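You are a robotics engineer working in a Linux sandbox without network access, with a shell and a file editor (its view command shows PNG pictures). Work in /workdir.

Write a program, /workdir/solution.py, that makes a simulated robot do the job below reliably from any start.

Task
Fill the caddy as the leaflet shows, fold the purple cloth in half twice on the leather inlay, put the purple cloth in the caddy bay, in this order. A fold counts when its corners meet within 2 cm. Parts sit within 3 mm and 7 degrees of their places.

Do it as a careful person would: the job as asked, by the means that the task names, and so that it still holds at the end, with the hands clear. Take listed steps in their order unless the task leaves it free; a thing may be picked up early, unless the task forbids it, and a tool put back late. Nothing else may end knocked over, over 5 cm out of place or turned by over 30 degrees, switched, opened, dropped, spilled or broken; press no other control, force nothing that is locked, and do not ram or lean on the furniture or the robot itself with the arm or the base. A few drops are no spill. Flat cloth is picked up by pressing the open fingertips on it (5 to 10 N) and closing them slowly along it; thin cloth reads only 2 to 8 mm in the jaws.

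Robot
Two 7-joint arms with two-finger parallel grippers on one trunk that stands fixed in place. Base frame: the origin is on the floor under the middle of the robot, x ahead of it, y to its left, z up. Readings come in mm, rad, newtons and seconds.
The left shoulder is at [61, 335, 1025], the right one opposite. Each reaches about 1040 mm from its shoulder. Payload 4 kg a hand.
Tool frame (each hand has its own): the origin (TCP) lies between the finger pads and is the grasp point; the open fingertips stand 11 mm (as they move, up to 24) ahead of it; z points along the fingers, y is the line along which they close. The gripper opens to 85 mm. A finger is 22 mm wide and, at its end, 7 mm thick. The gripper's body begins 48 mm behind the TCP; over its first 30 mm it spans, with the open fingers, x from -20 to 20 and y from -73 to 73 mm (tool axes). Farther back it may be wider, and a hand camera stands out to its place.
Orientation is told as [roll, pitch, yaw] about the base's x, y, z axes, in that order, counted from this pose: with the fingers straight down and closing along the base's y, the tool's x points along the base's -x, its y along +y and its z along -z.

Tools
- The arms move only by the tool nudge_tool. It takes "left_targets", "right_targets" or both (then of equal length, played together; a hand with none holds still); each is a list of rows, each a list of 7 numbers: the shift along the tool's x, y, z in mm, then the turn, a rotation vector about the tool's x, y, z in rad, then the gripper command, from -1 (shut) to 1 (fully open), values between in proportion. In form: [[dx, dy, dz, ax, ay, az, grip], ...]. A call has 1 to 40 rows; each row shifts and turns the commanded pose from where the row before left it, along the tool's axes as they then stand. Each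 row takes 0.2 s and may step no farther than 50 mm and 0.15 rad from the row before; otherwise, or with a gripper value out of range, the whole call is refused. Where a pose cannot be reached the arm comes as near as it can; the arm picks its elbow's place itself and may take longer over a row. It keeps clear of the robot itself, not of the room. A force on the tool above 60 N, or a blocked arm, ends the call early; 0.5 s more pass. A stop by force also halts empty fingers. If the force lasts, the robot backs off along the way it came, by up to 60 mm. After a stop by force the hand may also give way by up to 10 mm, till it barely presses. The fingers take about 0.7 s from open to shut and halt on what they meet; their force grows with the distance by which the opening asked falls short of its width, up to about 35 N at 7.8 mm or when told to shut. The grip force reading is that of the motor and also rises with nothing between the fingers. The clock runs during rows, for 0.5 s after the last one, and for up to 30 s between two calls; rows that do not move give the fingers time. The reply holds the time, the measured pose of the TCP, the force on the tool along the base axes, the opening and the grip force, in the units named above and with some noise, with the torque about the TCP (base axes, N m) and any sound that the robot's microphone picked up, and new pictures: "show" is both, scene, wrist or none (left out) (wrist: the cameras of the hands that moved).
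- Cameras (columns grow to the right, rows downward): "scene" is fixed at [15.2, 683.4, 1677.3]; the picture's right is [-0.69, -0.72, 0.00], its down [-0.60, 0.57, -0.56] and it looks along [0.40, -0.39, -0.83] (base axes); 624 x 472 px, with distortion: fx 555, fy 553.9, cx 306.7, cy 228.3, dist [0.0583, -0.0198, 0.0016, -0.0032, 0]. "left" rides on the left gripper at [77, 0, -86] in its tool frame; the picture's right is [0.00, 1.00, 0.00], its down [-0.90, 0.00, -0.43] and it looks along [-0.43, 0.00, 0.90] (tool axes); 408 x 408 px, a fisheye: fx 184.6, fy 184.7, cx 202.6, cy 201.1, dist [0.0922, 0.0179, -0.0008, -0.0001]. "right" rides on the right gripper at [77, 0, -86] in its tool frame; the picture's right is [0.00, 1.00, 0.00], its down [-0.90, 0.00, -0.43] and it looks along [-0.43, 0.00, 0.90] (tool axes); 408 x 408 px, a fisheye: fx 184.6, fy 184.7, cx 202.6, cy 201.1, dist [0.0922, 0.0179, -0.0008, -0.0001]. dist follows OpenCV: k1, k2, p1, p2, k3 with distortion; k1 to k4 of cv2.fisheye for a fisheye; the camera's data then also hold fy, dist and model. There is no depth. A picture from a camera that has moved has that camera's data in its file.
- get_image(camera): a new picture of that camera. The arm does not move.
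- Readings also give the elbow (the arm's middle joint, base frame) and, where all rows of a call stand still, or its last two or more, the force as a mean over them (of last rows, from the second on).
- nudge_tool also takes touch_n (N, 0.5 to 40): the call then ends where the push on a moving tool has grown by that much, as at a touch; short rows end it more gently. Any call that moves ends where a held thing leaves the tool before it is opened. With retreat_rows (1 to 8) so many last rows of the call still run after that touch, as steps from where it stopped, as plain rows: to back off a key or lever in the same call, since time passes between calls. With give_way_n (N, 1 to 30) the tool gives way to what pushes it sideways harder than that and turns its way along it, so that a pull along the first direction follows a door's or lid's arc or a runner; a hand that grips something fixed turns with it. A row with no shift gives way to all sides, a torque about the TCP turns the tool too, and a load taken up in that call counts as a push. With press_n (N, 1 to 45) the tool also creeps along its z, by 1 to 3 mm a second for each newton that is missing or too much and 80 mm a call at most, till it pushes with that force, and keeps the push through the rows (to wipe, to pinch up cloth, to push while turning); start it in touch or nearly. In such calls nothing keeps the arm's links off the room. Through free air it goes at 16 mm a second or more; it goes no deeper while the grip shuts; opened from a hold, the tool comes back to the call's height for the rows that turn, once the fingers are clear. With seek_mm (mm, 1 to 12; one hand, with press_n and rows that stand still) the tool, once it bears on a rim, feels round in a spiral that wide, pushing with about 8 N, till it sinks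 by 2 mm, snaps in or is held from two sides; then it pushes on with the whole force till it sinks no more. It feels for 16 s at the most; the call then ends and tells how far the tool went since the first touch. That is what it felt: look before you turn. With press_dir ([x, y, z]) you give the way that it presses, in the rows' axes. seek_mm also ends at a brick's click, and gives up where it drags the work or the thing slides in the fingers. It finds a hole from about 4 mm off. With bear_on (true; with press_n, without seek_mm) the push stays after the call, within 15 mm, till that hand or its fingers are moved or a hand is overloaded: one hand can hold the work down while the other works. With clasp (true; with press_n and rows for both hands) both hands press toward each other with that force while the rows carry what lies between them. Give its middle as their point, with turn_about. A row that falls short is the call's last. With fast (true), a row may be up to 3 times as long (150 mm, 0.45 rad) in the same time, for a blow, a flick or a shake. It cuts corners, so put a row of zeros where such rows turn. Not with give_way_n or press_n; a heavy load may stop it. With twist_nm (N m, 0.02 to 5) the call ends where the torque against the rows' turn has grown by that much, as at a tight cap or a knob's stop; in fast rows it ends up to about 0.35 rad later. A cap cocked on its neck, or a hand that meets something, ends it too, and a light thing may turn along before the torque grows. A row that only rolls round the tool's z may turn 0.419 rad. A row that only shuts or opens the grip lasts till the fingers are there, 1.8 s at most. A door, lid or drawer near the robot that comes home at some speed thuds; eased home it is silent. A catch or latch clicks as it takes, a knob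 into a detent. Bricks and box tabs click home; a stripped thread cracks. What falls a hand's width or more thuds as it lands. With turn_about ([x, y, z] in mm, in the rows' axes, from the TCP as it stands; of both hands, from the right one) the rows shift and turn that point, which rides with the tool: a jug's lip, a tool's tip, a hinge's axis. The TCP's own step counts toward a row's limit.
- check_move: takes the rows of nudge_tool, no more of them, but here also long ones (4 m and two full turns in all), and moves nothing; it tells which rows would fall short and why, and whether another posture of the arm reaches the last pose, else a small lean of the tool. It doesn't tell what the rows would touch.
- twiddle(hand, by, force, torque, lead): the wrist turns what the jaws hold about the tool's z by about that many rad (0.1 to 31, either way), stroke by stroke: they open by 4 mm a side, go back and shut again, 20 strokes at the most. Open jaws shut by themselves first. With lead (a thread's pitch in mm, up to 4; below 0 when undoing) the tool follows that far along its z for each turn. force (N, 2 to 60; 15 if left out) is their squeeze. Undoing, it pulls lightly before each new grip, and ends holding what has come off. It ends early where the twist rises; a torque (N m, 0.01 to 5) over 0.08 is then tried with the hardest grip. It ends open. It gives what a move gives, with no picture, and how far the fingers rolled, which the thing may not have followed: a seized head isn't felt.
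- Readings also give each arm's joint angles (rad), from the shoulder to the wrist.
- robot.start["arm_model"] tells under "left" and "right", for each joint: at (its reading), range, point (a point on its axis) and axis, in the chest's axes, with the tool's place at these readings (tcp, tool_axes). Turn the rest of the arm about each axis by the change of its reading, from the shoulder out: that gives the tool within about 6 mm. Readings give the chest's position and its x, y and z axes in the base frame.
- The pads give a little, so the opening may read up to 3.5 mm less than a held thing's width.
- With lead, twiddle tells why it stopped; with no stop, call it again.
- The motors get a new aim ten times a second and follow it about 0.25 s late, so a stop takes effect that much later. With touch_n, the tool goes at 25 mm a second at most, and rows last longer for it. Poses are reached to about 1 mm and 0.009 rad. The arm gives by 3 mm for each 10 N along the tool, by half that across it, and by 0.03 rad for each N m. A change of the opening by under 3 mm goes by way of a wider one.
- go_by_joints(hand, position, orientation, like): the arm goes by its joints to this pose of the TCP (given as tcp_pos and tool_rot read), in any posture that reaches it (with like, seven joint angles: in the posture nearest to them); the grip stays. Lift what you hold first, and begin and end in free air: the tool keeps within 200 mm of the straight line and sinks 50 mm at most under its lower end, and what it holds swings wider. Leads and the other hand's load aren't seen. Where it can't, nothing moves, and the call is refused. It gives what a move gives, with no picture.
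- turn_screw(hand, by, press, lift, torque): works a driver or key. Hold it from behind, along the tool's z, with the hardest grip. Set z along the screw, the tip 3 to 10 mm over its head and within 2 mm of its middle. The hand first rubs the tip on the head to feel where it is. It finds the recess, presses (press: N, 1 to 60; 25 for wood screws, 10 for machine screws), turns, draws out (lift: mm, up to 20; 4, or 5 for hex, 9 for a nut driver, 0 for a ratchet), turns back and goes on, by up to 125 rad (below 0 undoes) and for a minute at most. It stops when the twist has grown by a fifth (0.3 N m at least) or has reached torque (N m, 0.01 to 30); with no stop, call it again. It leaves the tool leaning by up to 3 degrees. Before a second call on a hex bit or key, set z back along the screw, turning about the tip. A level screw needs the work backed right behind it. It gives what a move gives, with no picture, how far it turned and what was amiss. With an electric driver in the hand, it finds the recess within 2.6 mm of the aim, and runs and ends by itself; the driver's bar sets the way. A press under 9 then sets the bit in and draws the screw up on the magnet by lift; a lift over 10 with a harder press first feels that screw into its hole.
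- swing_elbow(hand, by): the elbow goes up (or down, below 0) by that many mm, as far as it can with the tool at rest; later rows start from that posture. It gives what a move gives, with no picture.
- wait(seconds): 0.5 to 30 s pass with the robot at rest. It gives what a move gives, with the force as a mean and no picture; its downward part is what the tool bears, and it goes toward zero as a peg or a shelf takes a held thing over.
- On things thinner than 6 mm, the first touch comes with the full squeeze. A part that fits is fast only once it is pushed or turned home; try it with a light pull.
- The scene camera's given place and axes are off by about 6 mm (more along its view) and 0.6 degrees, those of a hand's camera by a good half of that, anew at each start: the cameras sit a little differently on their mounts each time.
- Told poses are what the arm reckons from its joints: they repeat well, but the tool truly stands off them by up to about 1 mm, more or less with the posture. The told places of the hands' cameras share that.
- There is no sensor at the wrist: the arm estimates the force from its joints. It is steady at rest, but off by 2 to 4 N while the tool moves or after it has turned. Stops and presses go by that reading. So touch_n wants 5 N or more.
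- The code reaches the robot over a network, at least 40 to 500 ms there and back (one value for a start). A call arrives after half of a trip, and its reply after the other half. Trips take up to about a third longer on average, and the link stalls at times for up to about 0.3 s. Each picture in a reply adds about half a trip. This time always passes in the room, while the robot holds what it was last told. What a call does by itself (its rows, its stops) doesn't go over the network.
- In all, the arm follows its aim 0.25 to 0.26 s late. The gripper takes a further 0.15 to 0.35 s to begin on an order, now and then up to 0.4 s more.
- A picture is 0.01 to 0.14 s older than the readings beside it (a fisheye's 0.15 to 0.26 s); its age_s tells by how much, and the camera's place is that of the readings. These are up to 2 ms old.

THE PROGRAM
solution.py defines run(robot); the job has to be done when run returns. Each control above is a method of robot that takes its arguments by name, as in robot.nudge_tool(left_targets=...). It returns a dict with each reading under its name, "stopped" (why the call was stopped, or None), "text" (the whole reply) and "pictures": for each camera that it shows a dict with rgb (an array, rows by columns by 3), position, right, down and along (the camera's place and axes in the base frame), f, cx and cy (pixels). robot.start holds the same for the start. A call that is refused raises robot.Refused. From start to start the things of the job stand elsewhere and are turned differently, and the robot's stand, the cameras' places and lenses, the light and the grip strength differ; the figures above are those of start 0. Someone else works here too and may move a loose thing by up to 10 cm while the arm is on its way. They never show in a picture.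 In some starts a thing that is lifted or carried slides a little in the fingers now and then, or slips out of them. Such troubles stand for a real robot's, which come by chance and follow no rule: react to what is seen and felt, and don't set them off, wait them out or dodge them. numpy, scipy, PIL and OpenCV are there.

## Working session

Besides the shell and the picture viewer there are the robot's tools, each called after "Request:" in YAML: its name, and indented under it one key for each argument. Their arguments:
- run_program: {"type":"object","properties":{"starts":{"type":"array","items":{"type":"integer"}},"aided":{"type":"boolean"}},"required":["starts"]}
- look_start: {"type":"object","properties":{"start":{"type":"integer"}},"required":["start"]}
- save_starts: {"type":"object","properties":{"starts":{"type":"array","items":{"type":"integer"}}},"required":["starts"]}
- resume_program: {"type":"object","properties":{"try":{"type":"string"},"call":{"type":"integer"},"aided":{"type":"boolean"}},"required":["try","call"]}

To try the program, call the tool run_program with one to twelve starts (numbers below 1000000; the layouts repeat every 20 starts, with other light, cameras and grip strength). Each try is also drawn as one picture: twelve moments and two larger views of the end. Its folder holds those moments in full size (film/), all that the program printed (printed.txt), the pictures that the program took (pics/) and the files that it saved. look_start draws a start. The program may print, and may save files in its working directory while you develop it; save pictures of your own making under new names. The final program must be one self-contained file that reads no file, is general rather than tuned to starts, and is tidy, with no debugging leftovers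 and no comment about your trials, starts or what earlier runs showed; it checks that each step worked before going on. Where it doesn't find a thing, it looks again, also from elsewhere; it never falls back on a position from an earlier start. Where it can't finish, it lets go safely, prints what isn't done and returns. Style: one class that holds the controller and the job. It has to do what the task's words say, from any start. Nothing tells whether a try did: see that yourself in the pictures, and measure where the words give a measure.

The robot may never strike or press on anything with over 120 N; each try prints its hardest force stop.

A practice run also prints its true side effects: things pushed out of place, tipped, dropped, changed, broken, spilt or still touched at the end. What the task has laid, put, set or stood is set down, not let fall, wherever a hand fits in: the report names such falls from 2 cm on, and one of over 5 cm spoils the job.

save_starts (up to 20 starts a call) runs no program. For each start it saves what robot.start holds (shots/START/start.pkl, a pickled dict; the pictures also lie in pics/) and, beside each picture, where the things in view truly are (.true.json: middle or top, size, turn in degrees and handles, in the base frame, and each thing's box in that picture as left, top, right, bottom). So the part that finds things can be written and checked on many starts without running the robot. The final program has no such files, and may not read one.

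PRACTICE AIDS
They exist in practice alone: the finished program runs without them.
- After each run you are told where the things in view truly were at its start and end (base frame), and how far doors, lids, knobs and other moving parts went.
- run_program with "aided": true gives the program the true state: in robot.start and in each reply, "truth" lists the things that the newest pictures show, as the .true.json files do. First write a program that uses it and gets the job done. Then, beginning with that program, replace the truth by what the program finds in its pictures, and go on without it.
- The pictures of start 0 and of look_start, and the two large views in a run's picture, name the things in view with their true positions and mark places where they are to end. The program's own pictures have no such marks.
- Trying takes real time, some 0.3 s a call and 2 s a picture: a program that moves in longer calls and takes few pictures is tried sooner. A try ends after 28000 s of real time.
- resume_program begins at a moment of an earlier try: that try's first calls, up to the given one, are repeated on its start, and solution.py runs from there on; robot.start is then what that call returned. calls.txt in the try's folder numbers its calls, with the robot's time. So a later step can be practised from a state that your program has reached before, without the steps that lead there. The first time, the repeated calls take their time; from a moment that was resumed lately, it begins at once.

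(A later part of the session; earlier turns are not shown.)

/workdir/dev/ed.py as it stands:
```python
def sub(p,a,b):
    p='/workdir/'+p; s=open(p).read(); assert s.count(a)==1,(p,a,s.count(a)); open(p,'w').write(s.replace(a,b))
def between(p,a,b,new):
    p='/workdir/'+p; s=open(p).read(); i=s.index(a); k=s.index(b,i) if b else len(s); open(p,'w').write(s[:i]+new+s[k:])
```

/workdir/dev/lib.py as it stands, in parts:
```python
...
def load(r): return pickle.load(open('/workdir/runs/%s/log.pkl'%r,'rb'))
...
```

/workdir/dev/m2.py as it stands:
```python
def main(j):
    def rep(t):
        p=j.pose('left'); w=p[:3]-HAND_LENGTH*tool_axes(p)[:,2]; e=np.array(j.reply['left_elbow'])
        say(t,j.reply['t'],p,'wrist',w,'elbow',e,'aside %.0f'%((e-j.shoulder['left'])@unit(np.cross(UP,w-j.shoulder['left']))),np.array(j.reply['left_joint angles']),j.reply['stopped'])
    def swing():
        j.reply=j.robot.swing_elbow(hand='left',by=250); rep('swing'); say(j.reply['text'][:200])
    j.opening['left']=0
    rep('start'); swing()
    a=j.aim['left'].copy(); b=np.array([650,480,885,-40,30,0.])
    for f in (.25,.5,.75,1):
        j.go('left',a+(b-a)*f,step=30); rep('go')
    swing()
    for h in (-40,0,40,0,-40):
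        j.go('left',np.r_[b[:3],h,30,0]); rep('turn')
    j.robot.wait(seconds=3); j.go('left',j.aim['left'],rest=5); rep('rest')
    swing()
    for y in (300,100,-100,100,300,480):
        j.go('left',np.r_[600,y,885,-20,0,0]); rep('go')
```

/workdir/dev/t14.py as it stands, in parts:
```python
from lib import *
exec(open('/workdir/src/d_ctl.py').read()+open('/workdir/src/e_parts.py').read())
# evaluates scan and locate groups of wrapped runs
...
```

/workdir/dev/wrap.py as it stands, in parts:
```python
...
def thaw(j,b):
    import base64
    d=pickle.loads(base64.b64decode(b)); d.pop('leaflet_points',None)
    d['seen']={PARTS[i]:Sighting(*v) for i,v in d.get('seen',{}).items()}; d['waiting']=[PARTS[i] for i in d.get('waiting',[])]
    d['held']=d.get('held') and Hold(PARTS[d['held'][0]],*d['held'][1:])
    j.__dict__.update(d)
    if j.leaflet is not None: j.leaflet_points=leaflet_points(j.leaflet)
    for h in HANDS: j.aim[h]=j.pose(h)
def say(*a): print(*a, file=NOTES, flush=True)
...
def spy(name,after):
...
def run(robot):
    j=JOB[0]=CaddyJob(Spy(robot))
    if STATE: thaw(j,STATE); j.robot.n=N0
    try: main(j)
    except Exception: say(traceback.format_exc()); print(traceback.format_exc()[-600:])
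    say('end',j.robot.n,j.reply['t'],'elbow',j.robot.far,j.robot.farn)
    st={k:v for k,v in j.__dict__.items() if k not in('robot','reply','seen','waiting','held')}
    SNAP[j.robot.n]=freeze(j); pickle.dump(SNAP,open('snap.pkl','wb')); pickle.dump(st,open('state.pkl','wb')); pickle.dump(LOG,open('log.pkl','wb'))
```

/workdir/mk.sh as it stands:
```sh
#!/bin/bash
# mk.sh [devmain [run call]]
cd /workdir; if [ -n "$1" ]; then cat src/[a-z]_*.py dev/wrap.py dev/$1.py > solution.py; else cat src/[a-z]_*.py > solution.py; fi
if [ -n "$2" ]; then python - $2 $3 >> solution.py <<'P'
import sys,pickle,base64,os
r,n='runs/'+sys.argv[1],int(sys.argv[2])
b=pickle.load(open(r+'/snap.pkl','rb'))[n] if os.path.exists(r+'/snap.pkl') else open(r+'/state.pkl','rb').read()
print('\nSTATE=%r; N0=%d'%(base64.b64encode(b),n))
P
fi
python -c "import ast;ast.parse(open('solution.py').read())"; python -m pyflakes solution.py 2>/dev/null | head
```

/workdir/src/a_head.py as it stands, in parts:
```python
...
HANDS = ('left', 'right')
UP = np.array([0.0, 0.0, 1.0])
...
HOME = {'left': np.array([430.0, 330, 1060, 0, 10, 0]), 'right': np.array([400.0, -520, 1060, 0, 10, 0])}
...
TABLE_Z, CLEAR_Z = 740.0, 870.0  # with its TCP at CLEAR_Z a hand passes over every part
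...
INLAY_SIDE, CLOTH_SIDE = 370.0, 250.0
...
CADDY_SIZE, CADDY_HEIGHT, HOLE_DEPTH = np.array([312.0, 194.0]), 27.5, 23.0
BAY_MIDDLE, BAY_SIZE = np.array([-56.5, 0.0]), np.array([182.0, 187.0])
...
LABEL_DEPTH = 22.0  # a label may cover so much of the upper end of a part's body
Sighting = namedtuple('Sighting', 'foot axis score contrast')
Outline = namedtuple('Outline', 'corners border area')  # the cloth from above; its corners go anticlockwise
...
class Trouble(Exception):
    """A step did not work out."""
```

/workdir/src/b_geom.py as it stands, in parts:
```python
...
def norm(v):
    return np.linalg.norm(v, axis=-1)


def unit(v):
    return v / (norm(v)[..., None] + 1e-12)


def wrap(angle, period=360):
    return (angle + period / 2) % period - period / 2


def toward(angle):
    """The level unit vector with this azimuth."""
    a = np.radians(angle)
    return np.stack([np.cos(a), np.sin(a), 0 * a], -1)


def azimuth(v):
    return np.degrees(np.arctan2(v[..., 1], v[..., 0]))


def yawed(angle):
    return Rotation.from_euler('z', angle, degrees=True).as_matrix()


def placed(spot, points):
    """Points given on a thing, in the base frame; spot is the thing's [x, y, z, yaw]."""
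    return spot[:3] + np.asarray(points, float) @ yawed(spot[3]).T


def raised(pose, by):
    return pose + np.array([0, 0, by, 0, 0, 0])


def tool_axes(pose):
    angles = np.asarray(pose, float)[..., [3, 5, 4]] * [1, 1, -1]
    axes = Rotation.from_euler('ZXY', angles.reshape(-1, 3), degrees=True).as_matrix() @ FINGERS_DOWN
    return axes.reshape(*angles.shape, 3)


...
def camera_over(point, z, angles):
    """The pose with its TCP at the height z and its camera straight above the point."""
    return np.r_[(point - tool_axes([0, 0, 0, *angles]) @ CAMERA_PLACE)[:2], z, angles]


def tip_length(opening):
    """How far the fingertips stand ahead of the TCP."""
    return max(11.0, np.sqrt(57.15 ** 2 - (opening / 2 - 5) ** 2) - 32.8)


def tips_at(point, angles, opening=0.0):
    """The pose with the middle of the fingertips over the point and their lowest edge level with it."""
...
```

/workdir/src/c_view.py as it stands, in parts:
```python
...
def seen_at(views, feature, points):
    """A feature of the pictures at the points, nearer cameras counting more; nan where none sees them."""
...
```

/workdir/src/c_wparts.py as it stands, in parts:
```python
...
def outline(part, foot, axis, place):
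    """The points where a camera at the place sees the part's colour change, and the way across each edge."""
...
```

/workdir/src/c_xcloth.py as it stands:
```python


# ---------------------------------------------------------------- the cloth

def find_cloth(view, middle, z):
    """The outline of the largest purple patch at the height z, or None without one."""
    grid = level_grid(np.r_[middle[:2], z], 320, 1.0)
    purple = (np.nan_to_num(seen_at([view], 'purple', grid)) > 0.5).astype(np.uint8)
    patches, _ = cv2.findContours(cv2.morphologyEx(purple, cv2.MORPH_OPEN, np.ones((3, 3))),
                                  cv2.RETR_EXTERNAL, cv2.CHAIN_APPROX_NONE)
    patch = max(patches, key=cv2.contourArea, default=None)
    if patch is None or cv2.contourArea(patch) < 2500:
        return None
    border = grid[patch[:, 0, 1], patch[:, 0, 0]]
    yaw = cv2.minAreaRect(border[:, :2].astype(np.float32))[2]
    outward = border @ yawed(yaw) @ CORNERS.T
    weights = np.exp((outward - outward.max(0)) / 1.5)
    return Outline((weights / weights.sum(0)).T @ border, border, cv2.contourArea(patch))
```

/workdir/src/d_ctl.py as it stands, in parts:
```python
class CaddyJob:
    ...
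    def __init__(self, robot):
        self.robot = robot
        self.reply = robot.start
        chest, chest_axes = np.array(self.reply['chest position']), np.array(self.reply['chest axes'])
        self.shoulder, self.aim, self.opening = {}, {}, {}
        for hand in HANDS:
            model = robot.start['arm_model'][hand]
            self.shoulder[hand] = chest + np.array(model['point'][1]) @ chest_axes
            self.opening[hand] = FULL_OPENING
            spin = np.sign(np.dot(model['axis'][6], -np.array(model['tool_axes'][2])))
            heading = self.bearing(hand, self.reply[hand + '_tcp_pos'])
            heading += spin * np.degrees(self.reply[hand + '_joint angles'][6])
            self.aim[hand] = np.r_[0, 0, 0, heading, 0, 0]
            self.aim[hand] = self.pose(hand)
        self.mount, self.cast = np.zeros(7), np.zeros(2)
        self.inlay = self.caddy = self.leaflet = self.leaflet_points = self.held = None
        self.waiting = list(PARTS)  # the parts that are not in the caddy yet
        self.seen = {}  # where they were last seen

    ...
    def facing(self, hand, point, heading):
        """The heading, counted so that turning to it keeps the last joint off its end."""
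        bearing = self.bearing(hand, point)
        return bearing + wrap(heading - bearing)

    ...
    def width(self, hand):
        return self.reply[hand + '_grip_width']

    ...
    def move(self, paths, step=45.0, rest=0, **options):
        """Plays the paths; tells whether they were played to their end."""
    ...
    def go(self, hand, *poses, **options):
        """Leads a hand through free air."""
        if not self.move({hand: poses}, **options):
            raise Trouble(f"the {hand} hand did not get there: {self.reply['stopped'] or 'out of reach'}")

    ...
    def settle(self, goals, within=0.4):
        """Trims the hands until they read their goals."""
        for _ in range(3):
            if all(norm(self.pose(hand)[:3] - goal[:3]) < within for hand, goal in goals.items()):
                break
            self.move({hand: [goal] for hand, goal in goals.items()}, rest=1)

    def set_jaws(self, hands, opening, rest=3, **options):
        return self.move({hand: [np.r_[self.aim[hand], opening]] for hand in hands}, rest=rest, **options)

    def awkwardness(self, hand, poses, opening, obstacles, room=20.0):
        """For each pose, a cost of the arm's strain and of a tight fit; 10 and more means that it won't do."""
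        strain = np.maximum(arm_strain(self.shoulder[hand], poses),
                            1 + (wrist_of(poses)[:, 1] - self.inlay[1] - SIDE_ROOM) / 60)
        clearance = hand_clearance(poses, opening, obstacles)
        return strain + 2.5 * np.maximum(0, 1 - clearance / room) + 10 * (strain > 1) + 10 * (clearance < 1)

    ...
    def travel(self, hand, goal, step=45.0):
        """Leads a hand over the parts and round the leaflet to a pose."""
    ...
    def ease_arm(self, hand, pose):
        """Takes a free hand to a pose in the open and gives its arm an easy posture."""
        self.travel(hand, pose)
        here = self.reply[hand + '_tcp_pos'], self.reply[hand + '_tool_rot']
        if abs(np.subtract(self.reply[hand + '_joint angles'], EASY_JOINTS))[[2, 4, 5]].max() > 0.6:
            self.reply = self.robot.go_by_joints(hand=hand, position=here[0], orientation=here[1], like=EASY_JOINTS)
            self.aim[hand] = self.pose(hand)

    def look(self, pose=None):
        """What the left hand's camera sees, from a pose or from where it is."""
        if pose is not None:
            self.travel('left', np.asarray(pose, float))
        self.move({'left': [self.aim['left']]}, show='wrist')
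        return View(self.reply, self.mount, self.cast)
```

```bash
cd /workdir/dev; python - <<'P'
from ed import *
sub('src/a_head.py', """Sighting = namedtuple(""", """
# In a fold both hands pinch the cloth on its middle line, lift it until it hangs double and lay it down along
# a path of (ahead, up, roll). The roll lets the layers leave the fingers with little bend, so that they end level.
# start: where both arms lay it easily, and which way. left_side: the left hand's side of that way.
# cameras: 1 for outward. insets and openings: of the left and the right hand's pinch.
# shift: of the pinch along the way. thickness: what the jaws read with every layer in them.
Fold = namedtuple('Fold', 'start left_side cameras insets openings shift thickness path')
FOLDS = (
    Fold((340, 200, 0), 1, -1, (9, 9), (44, 44), -2.5, (1.2, 6),
         ((0, 125, 0), (0, 122, 0), (10, 115, 0), (60, 92, 0), (100, 65, 0), (135, 32, 0), (160, 12, 0), (170, 5, 0))),
    Fold((455, 300, -90), 1, 1, (24, 11), (60, 52), 0, (2.6, 7),
         ((0, 135, 0), (0, 122, 10), (20, 108, 20), (70, 90, 35), (115, 63, 50), (145, 32, 50), (170, 13, 50),
          (185, 5, 50))),
)
Grip = namedtuple('Grip', 'across camera lean')  # a hand's place on the middle line, and how it stands there
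Sighting = namedtuple(""")
sub('src/d_ctl.py', "self.leaflet_points = self.held = None", "self.leaflet_points = self.held = self.cloth = None")
open('/workdir/src/c_xcloth.py','a').write('''

def cloth_axis(cloth, near):
    """The direction of the cloth's sides that is nearest to an azimuth."""
    sides = cloth.corners - np.roll(cloth.corners, 1, 0)
    direction = azimuth((norm(sides)[:, None] ** 2 * toward(4 * azimuth(sides))).sum(0)) / 4
    return near + wrap(direction - near, 90)


def cloth_size(cloth, direction):
    """Its extent along a direction and across it."""
    return np.ptp(cloth.border @ yawed(direction), axis=0)[:2]


def pinch_point(cloth, direction, side, inset, shift):
    """The point halfway along one side of the cloth, so far inside its border."""
    corners, border = (points @ yawed(direction) * [1, side, 1] for points in (cloth.corners, cloth.border))
    halfway = corners[corners[:, 1].argsort()[2:], 0].mean() + shift
    edge = border[(abs(border[:, 0] - halfway) < 22) & (border[:, 1] > corners[:, 1].mean()), 1].mean()
    return yawed(direction) @ [halfway, side * (edge - inset), TABLE_Z]


def has_moved(cloth, view):
    """Whether the picture shows purple outside the outline."""
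    outside = cloth.border + 12 * unit(cloth.border - cloth.corners.mean(0))
    return np.mean(seen_at([view], 'purple', outside) > 0.5) > 0.1
''')
open('/workdir/src/f_cloth.py','w').write('''
    # ------------------------------------------------------------ folding the cloth

    def look_at_cloth(self, middle, z):
        """Measures the cloth from straight above, with the right hand out of the way."""
        for _ in range(4):
            height = 900 if middle is not None else 1000
            middle = self.inlay[:3] if middle is None else middle
            self.cloth = find_cloth(self.look(camera_over(middle, height, [0, 0, 0])), middle, z)
            if self.cloth and height == 900 and norm((self.cloth.corners.mean(0) - middle)[:2]) < 25:
                return self.cloth
            middle = self.cloth and self.cloth.corners.mean(0)
        raise Trouble('the cloth is not in sight')

    def grip_poses(self, hand, grip, spots, opening=0.0):
        """A hand's poses while the middle of the pinched line is at the spots [x, y, z, way, roll]."""
        spots = np.atleast_2d(spots)
        points = spots[:, :3] + grip.across * toward(spots[:, 3] + 90)
        outward = grip.camera * np.sign(grip.across)
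        headings = spots[:, 3] + 90 * outward
        headings += self.facing(hand, points[0], headings[0]) - headings[0]
        return tips_at(points, np.c_[headings, 0 * headings - grip.lean * grip.camera, spots[:, 4] * outward], opening)

    def fold_spots(self, fold, pick, half):
        """The spots from the pinch up, over to the start of the fold's path and down along it, all on the inlay."""
        path = np.array(fold.path, float)
        way = fold.start[2] + wrap(self.inlay[3] - fold.start[2], 90)
        start = np.array([*fold.start[:2], TABLE_Z + 1, way])
        covered = placed(start, [(ahead, side * (half + 20), 0) for ahead in (0, path[-1, 0] + 20) for side in (-1, 1)])
        covered = (covered - self.inlay[:3]) @ yawed(self.inlay[3])
        over = np.clip(covered, 5 - INLAY_SIDE / 2, INLAY_SIDE / 2 - 5) - covered
        start[:2] += (yawed(self.inlay[3]) @ (over.max(0) + over.min(0)))[:2]
        lay = np.c_[placed(start, path[:, [0, 0, 1]] * [1, 0, 1]), np.full(len(path), way), path[:, 2]]
        hang = np.r_[pick[:2], lay[0, 2], pick[3:]]
        return np.vstack([np.linspace(hang, lay[0], 5), lay[1:]])

    def pinched_line(self, fold, points):
        """The spot halfway between the hands' points, and how far from it they are."""
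        line = (points['left'] - points['right'])[:2] * fold.left_side
        way = fold.start[2] + wrap(azimuth(line) - 90 - fold.start[2])
        return np.r_[(points['left'] + points['right'])[:2] / 2, TABLE_Z + 4, way, 0], norm(line) / 2

    def plan_fold(self, fold, cloth):
        """The spot where the cloth is pinched, and each hand's grip, leaning outward no more than it must."""
        direction = cloth_axis(cloth, fold.start[2])
        sides = dict(zip(HANDS, (fold.left_side, -fold.left_side)))
        pick, half = self.pinched_line(fold, {hand: pinch_point(cloth, direction, sides[hand], inset, fold.shift)
                                              for hand, inset in zip(HANDS, fold.insets)})
        spots, obstacles, grips = np.vstack([pick, self.fold_spots(fold, pick, half)]), self.obstacles(None), {}
        for hand in HANDS:
            options = [Grip(sides[hand] * half, fold.cameras, lean) for lean in (10, 15, 20, 25, 30)]
            costs = [self.awkwardness(hand, self.grip_poses(hand, grip, spots), 40, obstacles).max() + grip.lean / 40
                     for grip in options]
            grips[hand] = options[np.argmin(costs)]
        return pick, grips

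    def rub(self, openings, force):
        """Presses the fingertips on the cloth and slides them slowly from one opening to another."""
        count = int(min(abs(first - last) for first, last in openings.values()) / 3.7)
        self.move({hand: [np.r_[self.aim[hand], opening] for opening in [first] * 5 + [*np.linspace(first, last, count + 1)]]
                   for hand, (first, last) in openings.items()}, rest=3, press_n=force)

    def lift_hands(self, hands, by):
        self.move({hand: [raised(self.aim[hand], by)] for hand in hands}, step=20)

    def withdraw(self):
        """Takes both hands up and apart, and the right one out of the way."""
        apart = 60 * unit((self.aim['left'] - self.aim['right'])[:3] * [1, 1, 0])
        self.move({hand: [np.r_[self.aim[hand][:2] + side * apart[:2], CLEAR_Z + 30, self.aim[hand][3:5], 0]]
                   for hand, side in zip(HANDS, (1, -1))})
        pose = self.aim['right']
        self.go('right', np.r_[min(pose[0], 400), self.inlay[1] - 330, pose[2] + 40, pose[3:]])
        self.ease_arm('right', HOME['right'])

    def pinch(self, fold, pick, grips):
        """Pinches the cloth with both hands; tells whether each has all the layers."""
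        openings = dict(zip(HANDS, fold.openings))
        goals = {hand: self.grip_poses(hand, grips[hand], pick, openings[hand])[0] for hand in HANDS}
        for hand in HANDS:
            above = self.grip_poses(hand, grips[hand]._replace(across=grips[hand].across + 30 * np.sign(grips[hand].across)), pick)[0]
            if hand == 'right':
                self.travel(hand, np.r_[min(above[0], 400), self.inlay[1] - 330, CLEAR_Z + 70, above[3:]])
            self.travel(hand, np.r_[above[:2], CLEAR_Z, above[3:], openings[hand]])
        self.move({hand: [raised(goal, 45)] for hand, goal in goals.items()})
        if has_moved(self.cloth, self.look()):
            return False
        self.move({hand: [goal] for hand, goal in goals.items()}, step=15, rest=1)
        self.settle(goals)
        self.rub({hand: (opening, 0) for hand, opening in openings.items()}, 9)
        if all(fold.thickness[0] < self.width(hand) < fold.thickness[1] for hand in HANDS):
            return True
        self.rub({hand: (0, opening + 10) for hand, opening in openings.items()}, 4)
        self.lift_hands(HANDS, 50)
        return False

    def lay(self, fold, grips):
        """Lifts the pinched cloth, lays it down double and lets go."""
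        tips = {hand: self.pose(hand)[:3] + tip_length(0) * tool_axes(self.pose(hand))[:, 2] for hand in HANDS}
        pick, half = self.pinched_line(fold, tips)
        grips = {hand: grip._replace(across=np.sign(grip.across) * (half - 1.5)) for hand, grip in grips.items()}
        spots = self.fold_spots(fold, pick, half)
        for part in (np.vstack([pick + [0, 0, 12, 0, 0], spots[:5]]), spots[5:]):
            whole = self.move({hand: self.grip_poses(hand, grip, part) for hand, grip in grips.items()}, step=15, rest=2)
        self.set_jaws(HANDS, 24)
        slant = np.sin(np.radians(spots[-1, 4])) * toward(spots[-1, 3])
        away = [spots[-1] + [*(ahead * slant + up * UP), 0, 0] for ahead, up in ((32, 25), (52, 70))]
        self.move({hand: self.grip_poses(hand, grip, away) for hand, grip in grips.items()}, step=12)
        return spots[-1, :3] - 48 * toward(spots[-1, 3])

    def fold_cloth(self, fold):
        for _ in range(5):
            cloth = self.look_at_cloth(self.cloth and self.cloth.corners.mean(0), TABLE_Z + 3)
            pick, grips = self.plan_fold(fold, cloth)
            if self.pinch(fold, pick, grips):
                middle = self.lay(fold, grips)
                self.withdraw()
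                self.look_at_cloth(middle, TABLE_Z + 5)
                return
            self.withdraw()
        raise Trouble('the fingers do not get hold of the cloth')

    def stow_cloth(self):
        """Pinches the folded cloth in its middle and sets it down in the bay."""
        cloth = self.cloth
        heading = cloth_axis(cloth, FOLDS[-1].start[2] + 90)
        goal = tips_at(np.r_[cloth.corners.mean(0)[:2], TABLE_Z + 8], [heading, 0, 0], 80)
        self.travel('left', np.r_[raised(goal, 60), 80])
        self.go('left', goal, step=15, rest=1)
        self.rub({'left': (80, 0)}, 9)
        self.lift_hands(['left'], 130)
        bay = placed(self.caddy, [*BAY_MIDDLE, -HOLE_DEPTH])
        goal = tips_at(bay + 11 * UP, [heading + wrap(self.caddy[3] - heading, 90), 0, 0])
        self.go('left', np.r_[goal[:2], self.aim['left'][2], goal[3:]], step=20, rest=2)
        self.go('left', goal, step=12)
        self.rub({'left': (0, 80)}, 5)
        self.lift_hands(['left'], 100)
''')
open('/workdir/dev/wrap.py','a').write('''
def tcorners(): return np.array(T['purple cloth']['own_corners'])
def spread(C): return max(norm(a-b) for a in C for b in C)
def pairs(C): return np.array([norm(C[i]-C[k]) for i in range(4) for k in range(i)])
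def ftips(j): return {h:(j.pose(h)[:3]+tip_length(0)*tool_axes(j.pose(h))[:,2]) for h in HANDS}
spy('look_at_cloth',lambda j,o,*a:say('cloth',j.robot.n,'seen',o.corners[:,:2].round().astype(int).tolist(),'area',o.area,'size',cloth_size(o,cloth_axis(o,0)),'\\n      true',tcorners().round().astype(int).tolist(),'pairs',np.sort(pairs(tcorners()))))
spy('plan_fold',lambda j,o,*a:say('  plan',o[0],[tuple(np.round(g,1).tolist()) for g in o[1].values()]))
spy('rub',lambda j,o,op,f:say('  rub',j.robot.n,op,'w',[j.width(h) for h in op],'tips',[ftips(j)[h] for h in op],'q',[np.array(j.reply[h+'_joint angles'])[[2,4,5,6]] for h in op]))
''')
open('/workdir/dev/m3.py','w').write('''def main(j):
    j.fold_cloth(FOLDS[0])
    k=j.robot.check_move(left_targets=[[0,0,100,0,0,0,1],[900,0,0,0,0,0,1]],right_targets=[[0,0,0,0,0,0,1]]*2); say({a:b for a,b in k.items() if a!='truth'})
    k=j.robot.check_move(left_targets=[[0,0,10,0,0,0,1]]); say(k['text'])
    j.fold_cloth(FOLDS[1])
    j.stow_cloth()
    j.look_at_cloth(placed(j.caddy,[*BAY_MIDDLE,0]),TABLE_Z+12)
''')
P
cd ..; ./mk.sh m3 033_start147 167
```

```text
(no output)
```

Request:
resume_program:
  try: "033_start147"
  call: 167
  aided: true

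```text
start 147: the program crashed; ended at 360 s after 2 calls; force stops 0; side effects: none; picture: runs/034_start147/film.png
truly, at the start (base frame, mm): silver dip jar middle [546.0, 80.0, 765.0], turned 39.0 degrees; polish bottle middle [414.0, -145.0, 780.0], turned 62.0 degrees; rinse bottle middle [444.0, -1.0, 781.0], turned -11.0 degrees; rouge stick middle [530.0, -162.0, 769.0], turned -5.0 degrees; swab tube middle [344.0, 130.0, 772.0], turned -26.0 degrees; wax stick middle [320.0, -91.0, 770.0], turned -119.0 degrees; dusting brush middle [717.0, 21.0, 776.0], turned 35.0 degrees; purple cloth middle [583.0, 235.0, 740.0], its own corners [[432.0, 339.0, 741.0], [476.0, 93.0, 741.0], [725.0, 135.0, 741.0], [680.0, 380.0, 742.0]], 100% lying open; leather inlay top [520.0, 230.0, 740.0], turned -90.0 degrees; caddy bay top [458.0, 520.0, 745.0], turned -90.0 degrees; caddy middle [515.0, 520.0, 754.0], turned -90.0 degrees
truly, at the end (base frame, mm): silver dip jar middle [639.0, 580.0, 770.0], turned 45.0 degrees; polish bottle middle [641.0, 517.0, 785.0], turned 12.0 degrees; rinse bottle middle [641.0, 458.0, 782.0], turned -18.0 degrees; rouge stick middle [580.0, 586.0, 774.0], turned 22.0 degrees; swab tube middle [580.0, 539.0, 777.0], turned -59.0 degrees; wax stick middle [581.0, 493.0, 775.0], turned -88.0 degrees; dusting brush middle [581.0, 451.0, 781.0], turned 118.0 degrees; purple cloth middle [583.0, 235.0, 740.0], its own corners [[432.0, 339.0, 741.0], [476.0, 93.0, 741.0], [725.0, 135.0, 741.0], [680.0, 380.0, 742.0]], 100% lying open; leather inlay top [520.0, 230.0, 740.0], turned -90.0 degrees; caddy bay top [458.0, 520.0, 745.0], turned -90.0 degrees; grey goods tray middle [515.0, -45.0, 745.0], turned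 -90.0 degrees; caddy middle [515.0, 520.0, 754.0], turned -90.0 degrees; silver care set leaflet middle [862.0, 253.0, 873.0], turned -91.0 degrees
^^^^^^
  File "solution.py", line 661, in go
    if not self.move({hand: poses}, **options):
           ~~~~~~~~~^^^^^^^^^^^^^^^^^^^^^^^^^^
  File "solution.py", line 648, in move
    self.reply = self.robot.nudge_tool(**targets, **options)
                 ~~~~~~~~~~~~~~~~~~~~~^^^^^^^^^^^^^^^^^^^^^^
  File "solution.py", line 1175, in f
    if j: SNAP[s.n]=freeze(j)
                    ~~~~~~^^^
  File "solution.py", line 1147, in freeze
    return pickle.dumps(d)
           ~~~~~~~~~~~~^^^
_pickle.PicklingError: Can't pickle <class '<run_path>.Outline'>: import of module '<run_path>' failed

Traceback (most recent call last):
  File "solution.py", line 1211, in run
    SNAP[j.robot.n]=freeze(j); pickle.dump(SNAP,open('snap.pkl','wb')); pickle.dump(st,open('state.pkl','wb')); pickle.dump(LOG,open('log.pkl','wb'))
                    ~~~~~~^^^
  File "solution.py", line 1147, in freeze
    return pickle.dumps(d)
           ~~~~~~~~~~~~^^^
_pickle.PicklingError: Can't pickle <class '<run_path>.Outline'>: import of module '<run_path>' failed
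```

```bash
cd /workdir; cat $(ls -d runs/* | tail -1)/notes.txt
```

```text
Traceback (most recent call last):
  File "solution.py", line 1207, in run
    try: main(j)
         ~~~~^^^
  File "solution.py", line 1221, in main
    j.fold_cloth(FOLDS[0])
    ~~~~~~~~~~~~^^^^^^^^^^
  File "solution.py", line 1113, in fold_cloth
    cloth = self.look_at_cloth(self.cloth and self.cloth.corners.mean(0), TABLE_Z + 3)
  File "solution.py", line 1190, in g
    try: out=old(self,*a,**k)
             ~~~^^^^^^^^^^^^^
  File "solution.py", line 1010, in look_at_cloth
    self.cloth = find_cloth(self.look(camera_over(middle, height, [0, 0, 0])), middle, z)
                            ~~~~~~~~~^^^^^^^^^^^^^^^^^^^^^^^^^^^^^^^^^^^^^^^^
  File "solution.py", line 718, in look
    self.travel('left', np.asarray(pose, float))
    ~~~~~~~~~~~^^^^^^^^^^^^^^^^^^^^^^^^^^^^^^^^^
  File "solution.py", line 705, in travel
    self.go(hand, np.r_[middle, goal[6:]], last, goal[:6], step=step)
    ~~~~~~~^^^^^^^^^^^^^^^^^^^^^^^^^^^^^^^^^^^^^^^^^^^^^^^^^^^^^^^^^^
  File "solution.py", line 661, in go
    if not self.move({hand: poses}, **options):
           ~~~~~~~~~^^^^^^^^^^^^^^^^^^^^^^^^^^
  File "solution.py", line 648, in move
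    self.reply = self.robot.nudge_tool(**targets, **options)
                 ~~~~~~~~~~~~~~~~~~~~~^^^^^^^^^^^^^^^^^^^^^^
  File "solution.py", line 1175, in f
    if j: SNAP[s.n]=freeze(j)
                    ~~~~~~^^^
  File "solution.py", line 1147, in freeze
    return pickle.dumps(d)
           ~~~~~~~~~~~~^^^
_pickle.PicklingError: Can't pickle <class '<run_path>.Outline'>: import of module '<run_path>' failed

end 169 360.1 elbow 103.10000000000002 169
```

```bash
cd /workdir/dev; python - <<'P'
from ed import *
sub('dev/wrap.py',"    return pickle.dumps(d)","    d['cloth']=j.cloth and tuple(j.cloth)\n    return pickle.dumps(d)")
sub('dev/wrap.py',"    j.__dict__.update(d)","    d['cloth']=d.get('cloth') and Outline(*d['cloth'])\n    j.__dict__.update(d)")
sub('dev/wrap.py',"not in('robot','reply','seen','waiting','held')","not in('robot','reply','seen','waiting','held','cloth')")
P
cd ..; ./mk.sh m3 033_start147 167
```

```text
(no output)
```

Request:
resume_program:
  try: "033_start147"
  call: 167
  aided: true

```text
start 147: the program ran to its end; ended at 443 s after 34 calls; force stops 0; side effects: none; picture: runs/035_start147/film.png
truly, at the start (base frame, mm): silver dip jar middle [546.0, 80.0, 765.0], turned 39.0 degrees; polish bottle middle [414.0, -145.0, 780.0], turned 62.0 degrees; rinse bottle middle [444.0, -1.0, 781.0], turned -11.0 degrees; rouge stick middle [530.0, -162.0, 769.0], turned -5.0 degrees; swab tube middle [344.0, 130.0, 772.0], turned -26.0 degrees; wax stick middle [320.0, -91.0, 770.0], turned -119.0 degrees; dusting brush middle [717.0, 21.0, 776.0], turned 35.0 degrees; purple cloth middle [583.0, 235.0, 740.0], its own corners [[432.0, 339.0, 741.0], [476.0, 93.0, 741.0], [725.0, 135.0, 741.0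], [680.0, 380.0, 742.0]], 100% lying open; leather inlay top [520.0, 230.0, 740.0], turned -90.0 degrees; caddy bay top [458.0, 520.0, 745.0], turned -90.0 degrees; caddy middle [515.0, 520.0, 754.0], turned -90.0 degrees
truly, at the end (base frame, mm): silver dip jar middle [639.0, 580.0, 770.0], turned 45.0 degrees; polish bottle middle [641.0, 517.0, 785.0], turned 12.0 degrees; rinse bottle middle [641.0, 458.0, 782.0], turned -18.0 degrees; rouge stick middle [580.0, 586.0, 774.0], turned 22.0 degrees; swab tube middle [580.0, 539.0, 777.0], turned -59.0 degrees; wax stick middle [581.0, 493.0, 775.0], turned -88.0 degrees; dusting brush middle [581.0, 451.0, 781.0], turned 118.0 degrees; purple cloth middle [461.0, 203.0, 742.0], its own corners [[398.0, 332.0, 742.0], [400.0, 82.0, 741.0], [405.0, 79.0, 741.0], [407.0, 328.0, 741.0]], 53% lying open; leather inlay top [520.0, 230.0, 740.0], turned -90.0 degrees; caddy bay top [458.0, 520.0, 745.0], turned -90.0 degrees; grey goods tray middle [515.0, -45.0, 745.0], turned -90.0 degrees; silver care set leaflet middle [862.0, 253.0, 873.0], turned -91.0 degrees; caddy middle [515.0, 520.0, 754.0], turned -90.0 degrees
^^^^^^^^^^^^^^^^^^^
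  File "solution.py", line 1084, in pinch
    self.travel(hand, np.r_[above[:2], CLEAR_Z, above[3:], openings[hand]])
    ~~~~~~~~~~~^^^^^^^^^^^^^^^^^^^^^^^^^^^^^^^^^^^^^^^^^^^^^^^^^^^^^^^^^^^^
  File "solution.py", line 705, in travel
    self.go(hand, np.r_[middle, goal[6:]], last, goal[:6], step=step)
    ~~~~~~~^^^^^^^^^^^^^^^^^^^^^^^^^^^^^^^^^^^^^^^^^^^^^^^^^^^^^^^^^^
  File "solution.py", line 662, in go
    raise Trouble(f"the {hand} hand did not get there: {self.reply['stopped'] or 'out of reach'}")
<run_path>.Trouble: the right hand did not get there: out of reach
```

```bash
cd /workdir; cat $(ls -d runs/* | tail -1)/notes.txt
```

```text
cloth 171 seen [[479, 95], [720, 137], [679, 376], [436, 335]] area 60319.5 size [256.  254.4] 
      true [[432, 339, 741], [476, 93, 741], [725, 135, 741], [680, 380, 742]] pairs [249.1 249.9 251.4 252.5 352.1 357. ]
  plan [576.8 231.4 744.   10.    0. ] [(115.9, -1.0, 10.0), (-115.9, -1.0, 20.0)]
  rub 182 {'left': (44, 0), 'right': (44, 0)} w [2.0, 1.6] tips [array([558.6, 344.1, 742.7]), array([597.7, 119.9, 744.4])] q [array([-0.6,  0.4,  0.7,  1.2]), array([-0.2, -0.1,  0.9,  1.3])]
   joints right 190 [-1.133, 0.138, -0.621, 1.714, -0.009, 1.166, 0.527]
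cloth 193 seen [[520, 74], [524, 324], [401, 328], [404, 84]] area 29781.0 size [127.3 254.6] 
      true [[398, 332, 742], [400, 82, 741], [405, 79, 741], [407, 328, 741]] pairs [  5.8   9.9 246.1 249.  250.  253.1]
{'stopped': None, 'text': 'left hand would fall short: row 2 (row 2: joint 4 at its end (1 is at the shoulder); short by 506.0 mm and 0.0 rad; no clear posture reaches the last pose from here)', 'left hand would fall short': 'row 2 (row 2: joint 4 at its end (1 is at the shoulder); short by 506.0 mm and 0.0 rad; no clear posture reaches the last pose from here)', 'pictures': {}}
every row is in reach
cloth 197 seen [[521, 72], [524, 325], [401, 329], [403, 83]] area 30285.5 size [128.5 256.5] 
      true [[398, 332, 742], [400, 82, 741], [405, 79, 741], [407, 328, 741]] pairs [  5.8   9.9 246.1 249.  250.  253.1]
  plan [453.3 202.4 744.  -94.3   0. ] [(44.7, 1.0, 10.0), (-44.7, 1.0, 30.0)]
   STOP 201 442.9 nudge_tool ight hand out of reach, approached as far as the arm can: row 8 (row 8: the arm would meet the other arm; short by 6.0 mm and 0.0 rad)
right joints allow a turn about the tool's z of: [4.538, -0.175]
 [532.2, 197.0, 869.3]
Traceback (most recent call last):
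  File "solution.py", line 1209, in run
    try: main(j)
         ~~~~^^^
  File "solution.py", line 1226, in main
    j.fold_cloth(FOLDS[1])
    ~~~~~~~~~~~~^^^^^^^^^^
  File "solution.py", line 1115, in fold_cloth
    if self.pinch(fold, pick, grips):
       ~~~~~~~~~~^^^^^^^^^^^^^^^^^^^
  File "solution.py", line 1084, in pinch
    self.travel(hand, np.r_[above[:2], CLEAR_Z, above[3:], openings[hand]])
    ~~~~~~~~~~~^^^^^^^^^^^^^^^^^^^^^^^^^^^^^^^^^^^^^^^^^^^^^^^^^^^^^^^^^^^^
  File "solution.py", line 705, in travel
    self.go(hand, np.r_[middle, goal[6:]], last, goal[:6], step=step)
    ~~~~~~~^^^^^^^^^^^^^^^^^^^^^^^^^^^^^^^^^^^^^^^^^^^^^^^^^^^^^^^^^^
  File "solution.py", line 662, in go
    raise Trouble(f"the {hand} hand did not get there: {self.reply['stopped'] or 'out of reach'}")
<run_path>.Trouble: the right hand did not get there: out of reach

end 201 442.9 elbow 267.1 172
```

View /workdir/runs/035_start147/film.png

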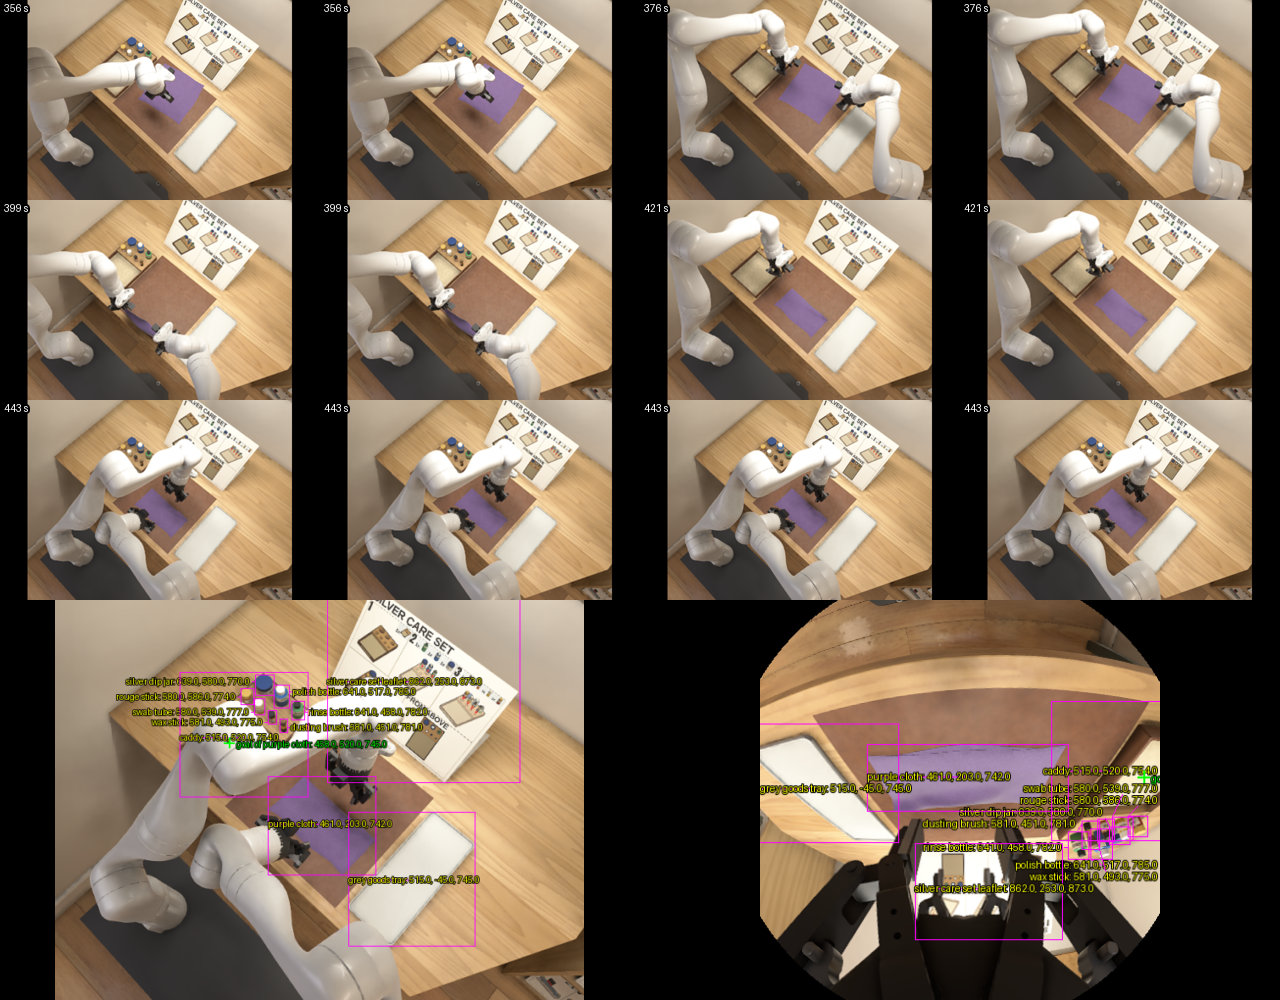

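```bash
cd /workdir; python - <<'P'
import pickle,glob
s=pickle.load(open(sorted(glob.glob('shots/*/start.pkl'))[0],'rb'))
for h in ('left','right'):
    m=s['arm_model'][h]; print(h); 
    for k in m: print(' ',k,m[k])
P
grep -h "joint" runs/022_start0/notes.txt runs/023_start0/notes.txt | head -20; head -30 runs/024_start0/notes.txt | cut -c1-260; tail -8 runs/035_start147/calls.txt | cut -c1-200
```

```text
left
  at [0.21066, 0.35884, 0.63513, 1.52385, -0.21572, 1.32994, -2.69601]
  range [[-3.05433, 3.05433], [-2.19911, 2.19911], [-3.05433, 3.05433], [0.03491, 2.53073], [-3.05433, 3.05433], [-2.04204, 2.04204], [-3.05433, 3.05433]]
  point [[60.0, 330.0, -128.4], [61.1, 335.3, 0.0], [134.7, 326.0, 197.0], [209.3, 304.8, 392.6], [394.4, 386.3, 341.6], [487.3, 430.5, 316.4], [487.3, 430.4, 148.9]]
  axis [[0.0, 0.0, -1.0], [0.2092, 0.9779, 0.0], [0.3433, -0.0734, 0.9363], [-0.3748, 0.9034, 0.2083], [0.8764, 0.4185, -0.2384], [-0.4308, 0.9024, 0.0004], [-0.0001, 0.0004, -1.0]]
  slides [False, False, False, False, False, False, False]
  tcp [487.3, 430.4, 6.9]
  tool_axes [[-1.0, 0.0001, 0.0001], [0.0001, 1.0, 0.0004], [-0.0001, 0.0004, -1.0]]
right
  at [0.22096, 0.53198, 0.90478, 1.47917, -0.42307, 1.33448, -2.42618]
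  range [[-3.05433, 3.05433], [-2.19911, 2.19911], [-3.05433, 3.05433], [0.03491, 2.53073], [-3.05433, 3.05433], [-2.04204, 2.04204], [-3.05433, 3.05433]]
  point [[60.0, -330.0, -128.4], [61.2, -335.2, 0.0], [166.7, -318.1, 181.3], [274.2, -289.9, 360.1], [430.5, -418.0, 308.9], [508.4, -485.4, 284.2], [508.7, -485.3, 116.7]]
  axis [[0.0, 0.0, 1.0], [-0.2191, 0.9757, 0.0], [-0.4949, -0.1112, -0.8618], [0.5257, 0.7514, -0.3988], [-0.7343, 0.6375, 0.2333], [0.6557, 0.755, 0.0006], [-0.0011, 0.0002, 1.0]]
  slides [False, False, False, False, False, False, False]
  tcp [508.9, -485.3, -25.3]
  tool_axes [[-1.0, -0.0002, -0.0011], [-0.0002, 1.0, -0.0002], [0.0011, -0.0002, -1.0]]
pinch 224.2 [504.2, 234.3, 766.5] F [-1.3, 0.9, 11.0] w 3.1 6.5 [413.4, 237.7, 767.3] F [2.1, -1.5, 12.6] w 10.3 32.7  
       [[407, 337, 742], [398, 143, 742], [401, 142, 741], [413, 334, 741]] 769.0 0.4 
hang [[-11, 18, -96], [17, -19, -102], [11, -17, -112], [-4, 12, -95]] len [ 98.  104.8 113.4  95.5] spread 47 10.3 3.1 False 0.3 -1.8
r0 [[-17, 97, -8], [-2, 81, -8], [8, 110, -7], [-9, 94, -8]] len [ 99.2  81.8 110.9  95.2] spread 31 10.3 4.0 False 5.6 -0.8
r35 [[-18, 97, -9], [1, 98, -11], [2, 113, -9], [-9, 95, -11]] len [ 99.1  98.7 113.4  96.1] spread 26 10.3 3.1 False 1.6 -2.1
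r50 [[-20, 95, -11], [3, 101, -12], [12, 121, -12], [3, 108, -11]] len [ 97.8 102.  122.4 108.8] spread 41 10.3 3.1 False 1.2 -2.3
r50early [[-18, 96, -12], [-3, 95, -12], [36, 130, -11], [17, 115, -12]] len [ 98.1  95.5 134.9 116.5] spread 64 10.3 3.1 False 0.6 -2.2
r60 [[-17, 92, -20], [-5, 91, -20], [40, 129, -12], [25, 117, -18]] len [ 95.7  93.4 135.8 121.2] spread 68 10.0 2.9 False 1.8 -3.8
r35h [[-19, 92, -21], [-5, 84, -21], [51, 128, -13], [30, 118, -20]] len [ 96.7  87.1 138.8 123.7] spread 79 10.3 2.9 False 0.1 -1.9
r50b [[-17, 97, -13], [-9, 92, -13], [59, 138, -7], [38, 125, -13]] len [ 99.1  93.1 150.1 131.2] spread 87 10.3 2.9 False 0.4 -2.2
hang [[-12, 12, -99], [-1, -20, -100], [59, -2, -137], [44, 3, -128]] len [100.5 102.2 149.4 135.6] spread 82 10.3 2.9 False 0.2 -0.4
194 426.2 s check_move
195 426.5 s check_move
196 428.0 s nudge_tool
197 429.0 s nudge_tool
198 431.2 s nudge_tool
199 437.8 s nudge_tool
200 440.3 s swing_elbow
201 442.9 s nudge_tool
```

```bash
cd /workdir; cat > dev/m4.py <<'P'
import re,time
def main(j):
    fold=FOLDS[1]
    for side,way in ((1,-90),(1,-70),(1,-110),(1,-130),(-1,-90),(-1,-130),(-1,-160),(-1,180)):
      for lean in (10,):
        for x,y in ((420,220),(420,300),(455,220),(455,300),(455,350),(500,220),(500,300),(540,220),(540,300)):
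            start=np.array([x,y,741,way]); path=np.array(fold.path,float)
            lay=np.c_[placed(start,path[:,[0,0,1]]*[1,0,1]),np.full(len(path),way),path[:,2]]
            pick=np.r_[placed(start,[80,0,3]),way,0]
            spots=np.vstack([pick+[0,0,120,0,0],pick,pick+[0,0,130,0,0],lay])
            P={}
            for h,s in zip(HANDS,(side,-side)):
                g=Grip(s*44,1,lean); p=j.grip_poses(h,g,spots); a=j.grip_poses(h,g._replace(across=s*74),spots[:1])[0]
                via=np.r_[min(a[0],400),y-420,940,a[3:]] if h=='right' else a
                P[h]=[via,a,*p]
            rows,_=j.rows(P,150,0.4)
            try: k=j.robot.check_move(**{h+'_targets':rows[h] for h in HANDS})['text']
            except j.robot.Refused as e: k='REFUSED '+str(e)
            say(side,way,lean,x,y,len(rows['left']),re.sub(r' \(1 is at the shoulder\)| hand would fall short| and 0.0 rad','',k.replace('\n',' | '))[:230])
P
./mk.sh m4 035_start147 197
```

```text
(no output)
```

Request:
resume_program:
  try: "035_start147"
  call: 197
  aided: true

```text
start 147: the program ran to its end; ended at 454 s after 72 calls; force stops 0; side effects: none; picture: runs/036_start147/film.png
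truly, at the start (base frame, mm): silver dip jar middle [546.0, 80.0, 765.0], turned 39.0 degrees; polish bottle middle [414.0, -145.0, 780.0], turned 62.0 degrees; rinse bottle middle [444.0, -1.0, 781.0], turned -11.0 degrees; rouge stick middle [530.0, -162.0, 769.0], turned -5.0 degrees; swab tube middle [344.0, 130.0, 772.0], turned -26.0 degrees; wax stick middle [320.0, -91.0, 770.0], turned -119.0 degrees; dusting brush middle [717.0, 21.0, 776.0], turned 35.0 degrees; purple cloth middle [583.0, 235.0, 740.0], its own corners [[432.0, 339.0, 741.0], [476.0, 93.0, 741.0], [725.0, 135.0, 741.0], [680.0, 380.0, 742.0]], 100% lying open; leather inlay top [520.0, 230.0, 740.0], turned -90.0 degrees; caddy bay top [458.0, 520.0, 745.0], turned -90.0 degrees; caddy middle [515.0, 520.0, 754.0], turned -90.0 degrees
truly, at the end (base frame, mm): silver dip jar middle [639.0, 580.0, 770.0], turned 45.0 degrees; polish bottle middle [641.0, 517.0, 785.0], turned 12.0 degrees; rinse bottle middle [641.0, 458.0, 782.0], turned -18.0 degrees; rouge stick middle [580.0, 586.0, 774.0], turned 22.0 degrees; swab tube middle [580.0, 539.0, 777.0], turned -59.0 degrees; wax stick middle [581.0, 493.0, 775.0], turned -88.0 degrees; dusting brush middle [581.0, 451.0, 781.0], turned 118.0 degrees; purple cloth middle [461.0, 203.0, 742.0], its own corners [[398.0, 332.0, 742.0], [400.0, 82.0, 741.0], [405.0, 79.0, 741.0], [407.0, 328.0, 741.0]], 53% lying open; leather inlay top [520.0, 230.0, 740.0], turned -90.0 degrees; caddy bay top [458.0, 520.0, 745.0], turned -90.0 degrees; grey goods tray middle [515.0, -45.0, 745.0], turned -90.0 degrees; caddy middle [515.0, 520.0, 754.0], turned -90.0 degrees
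```

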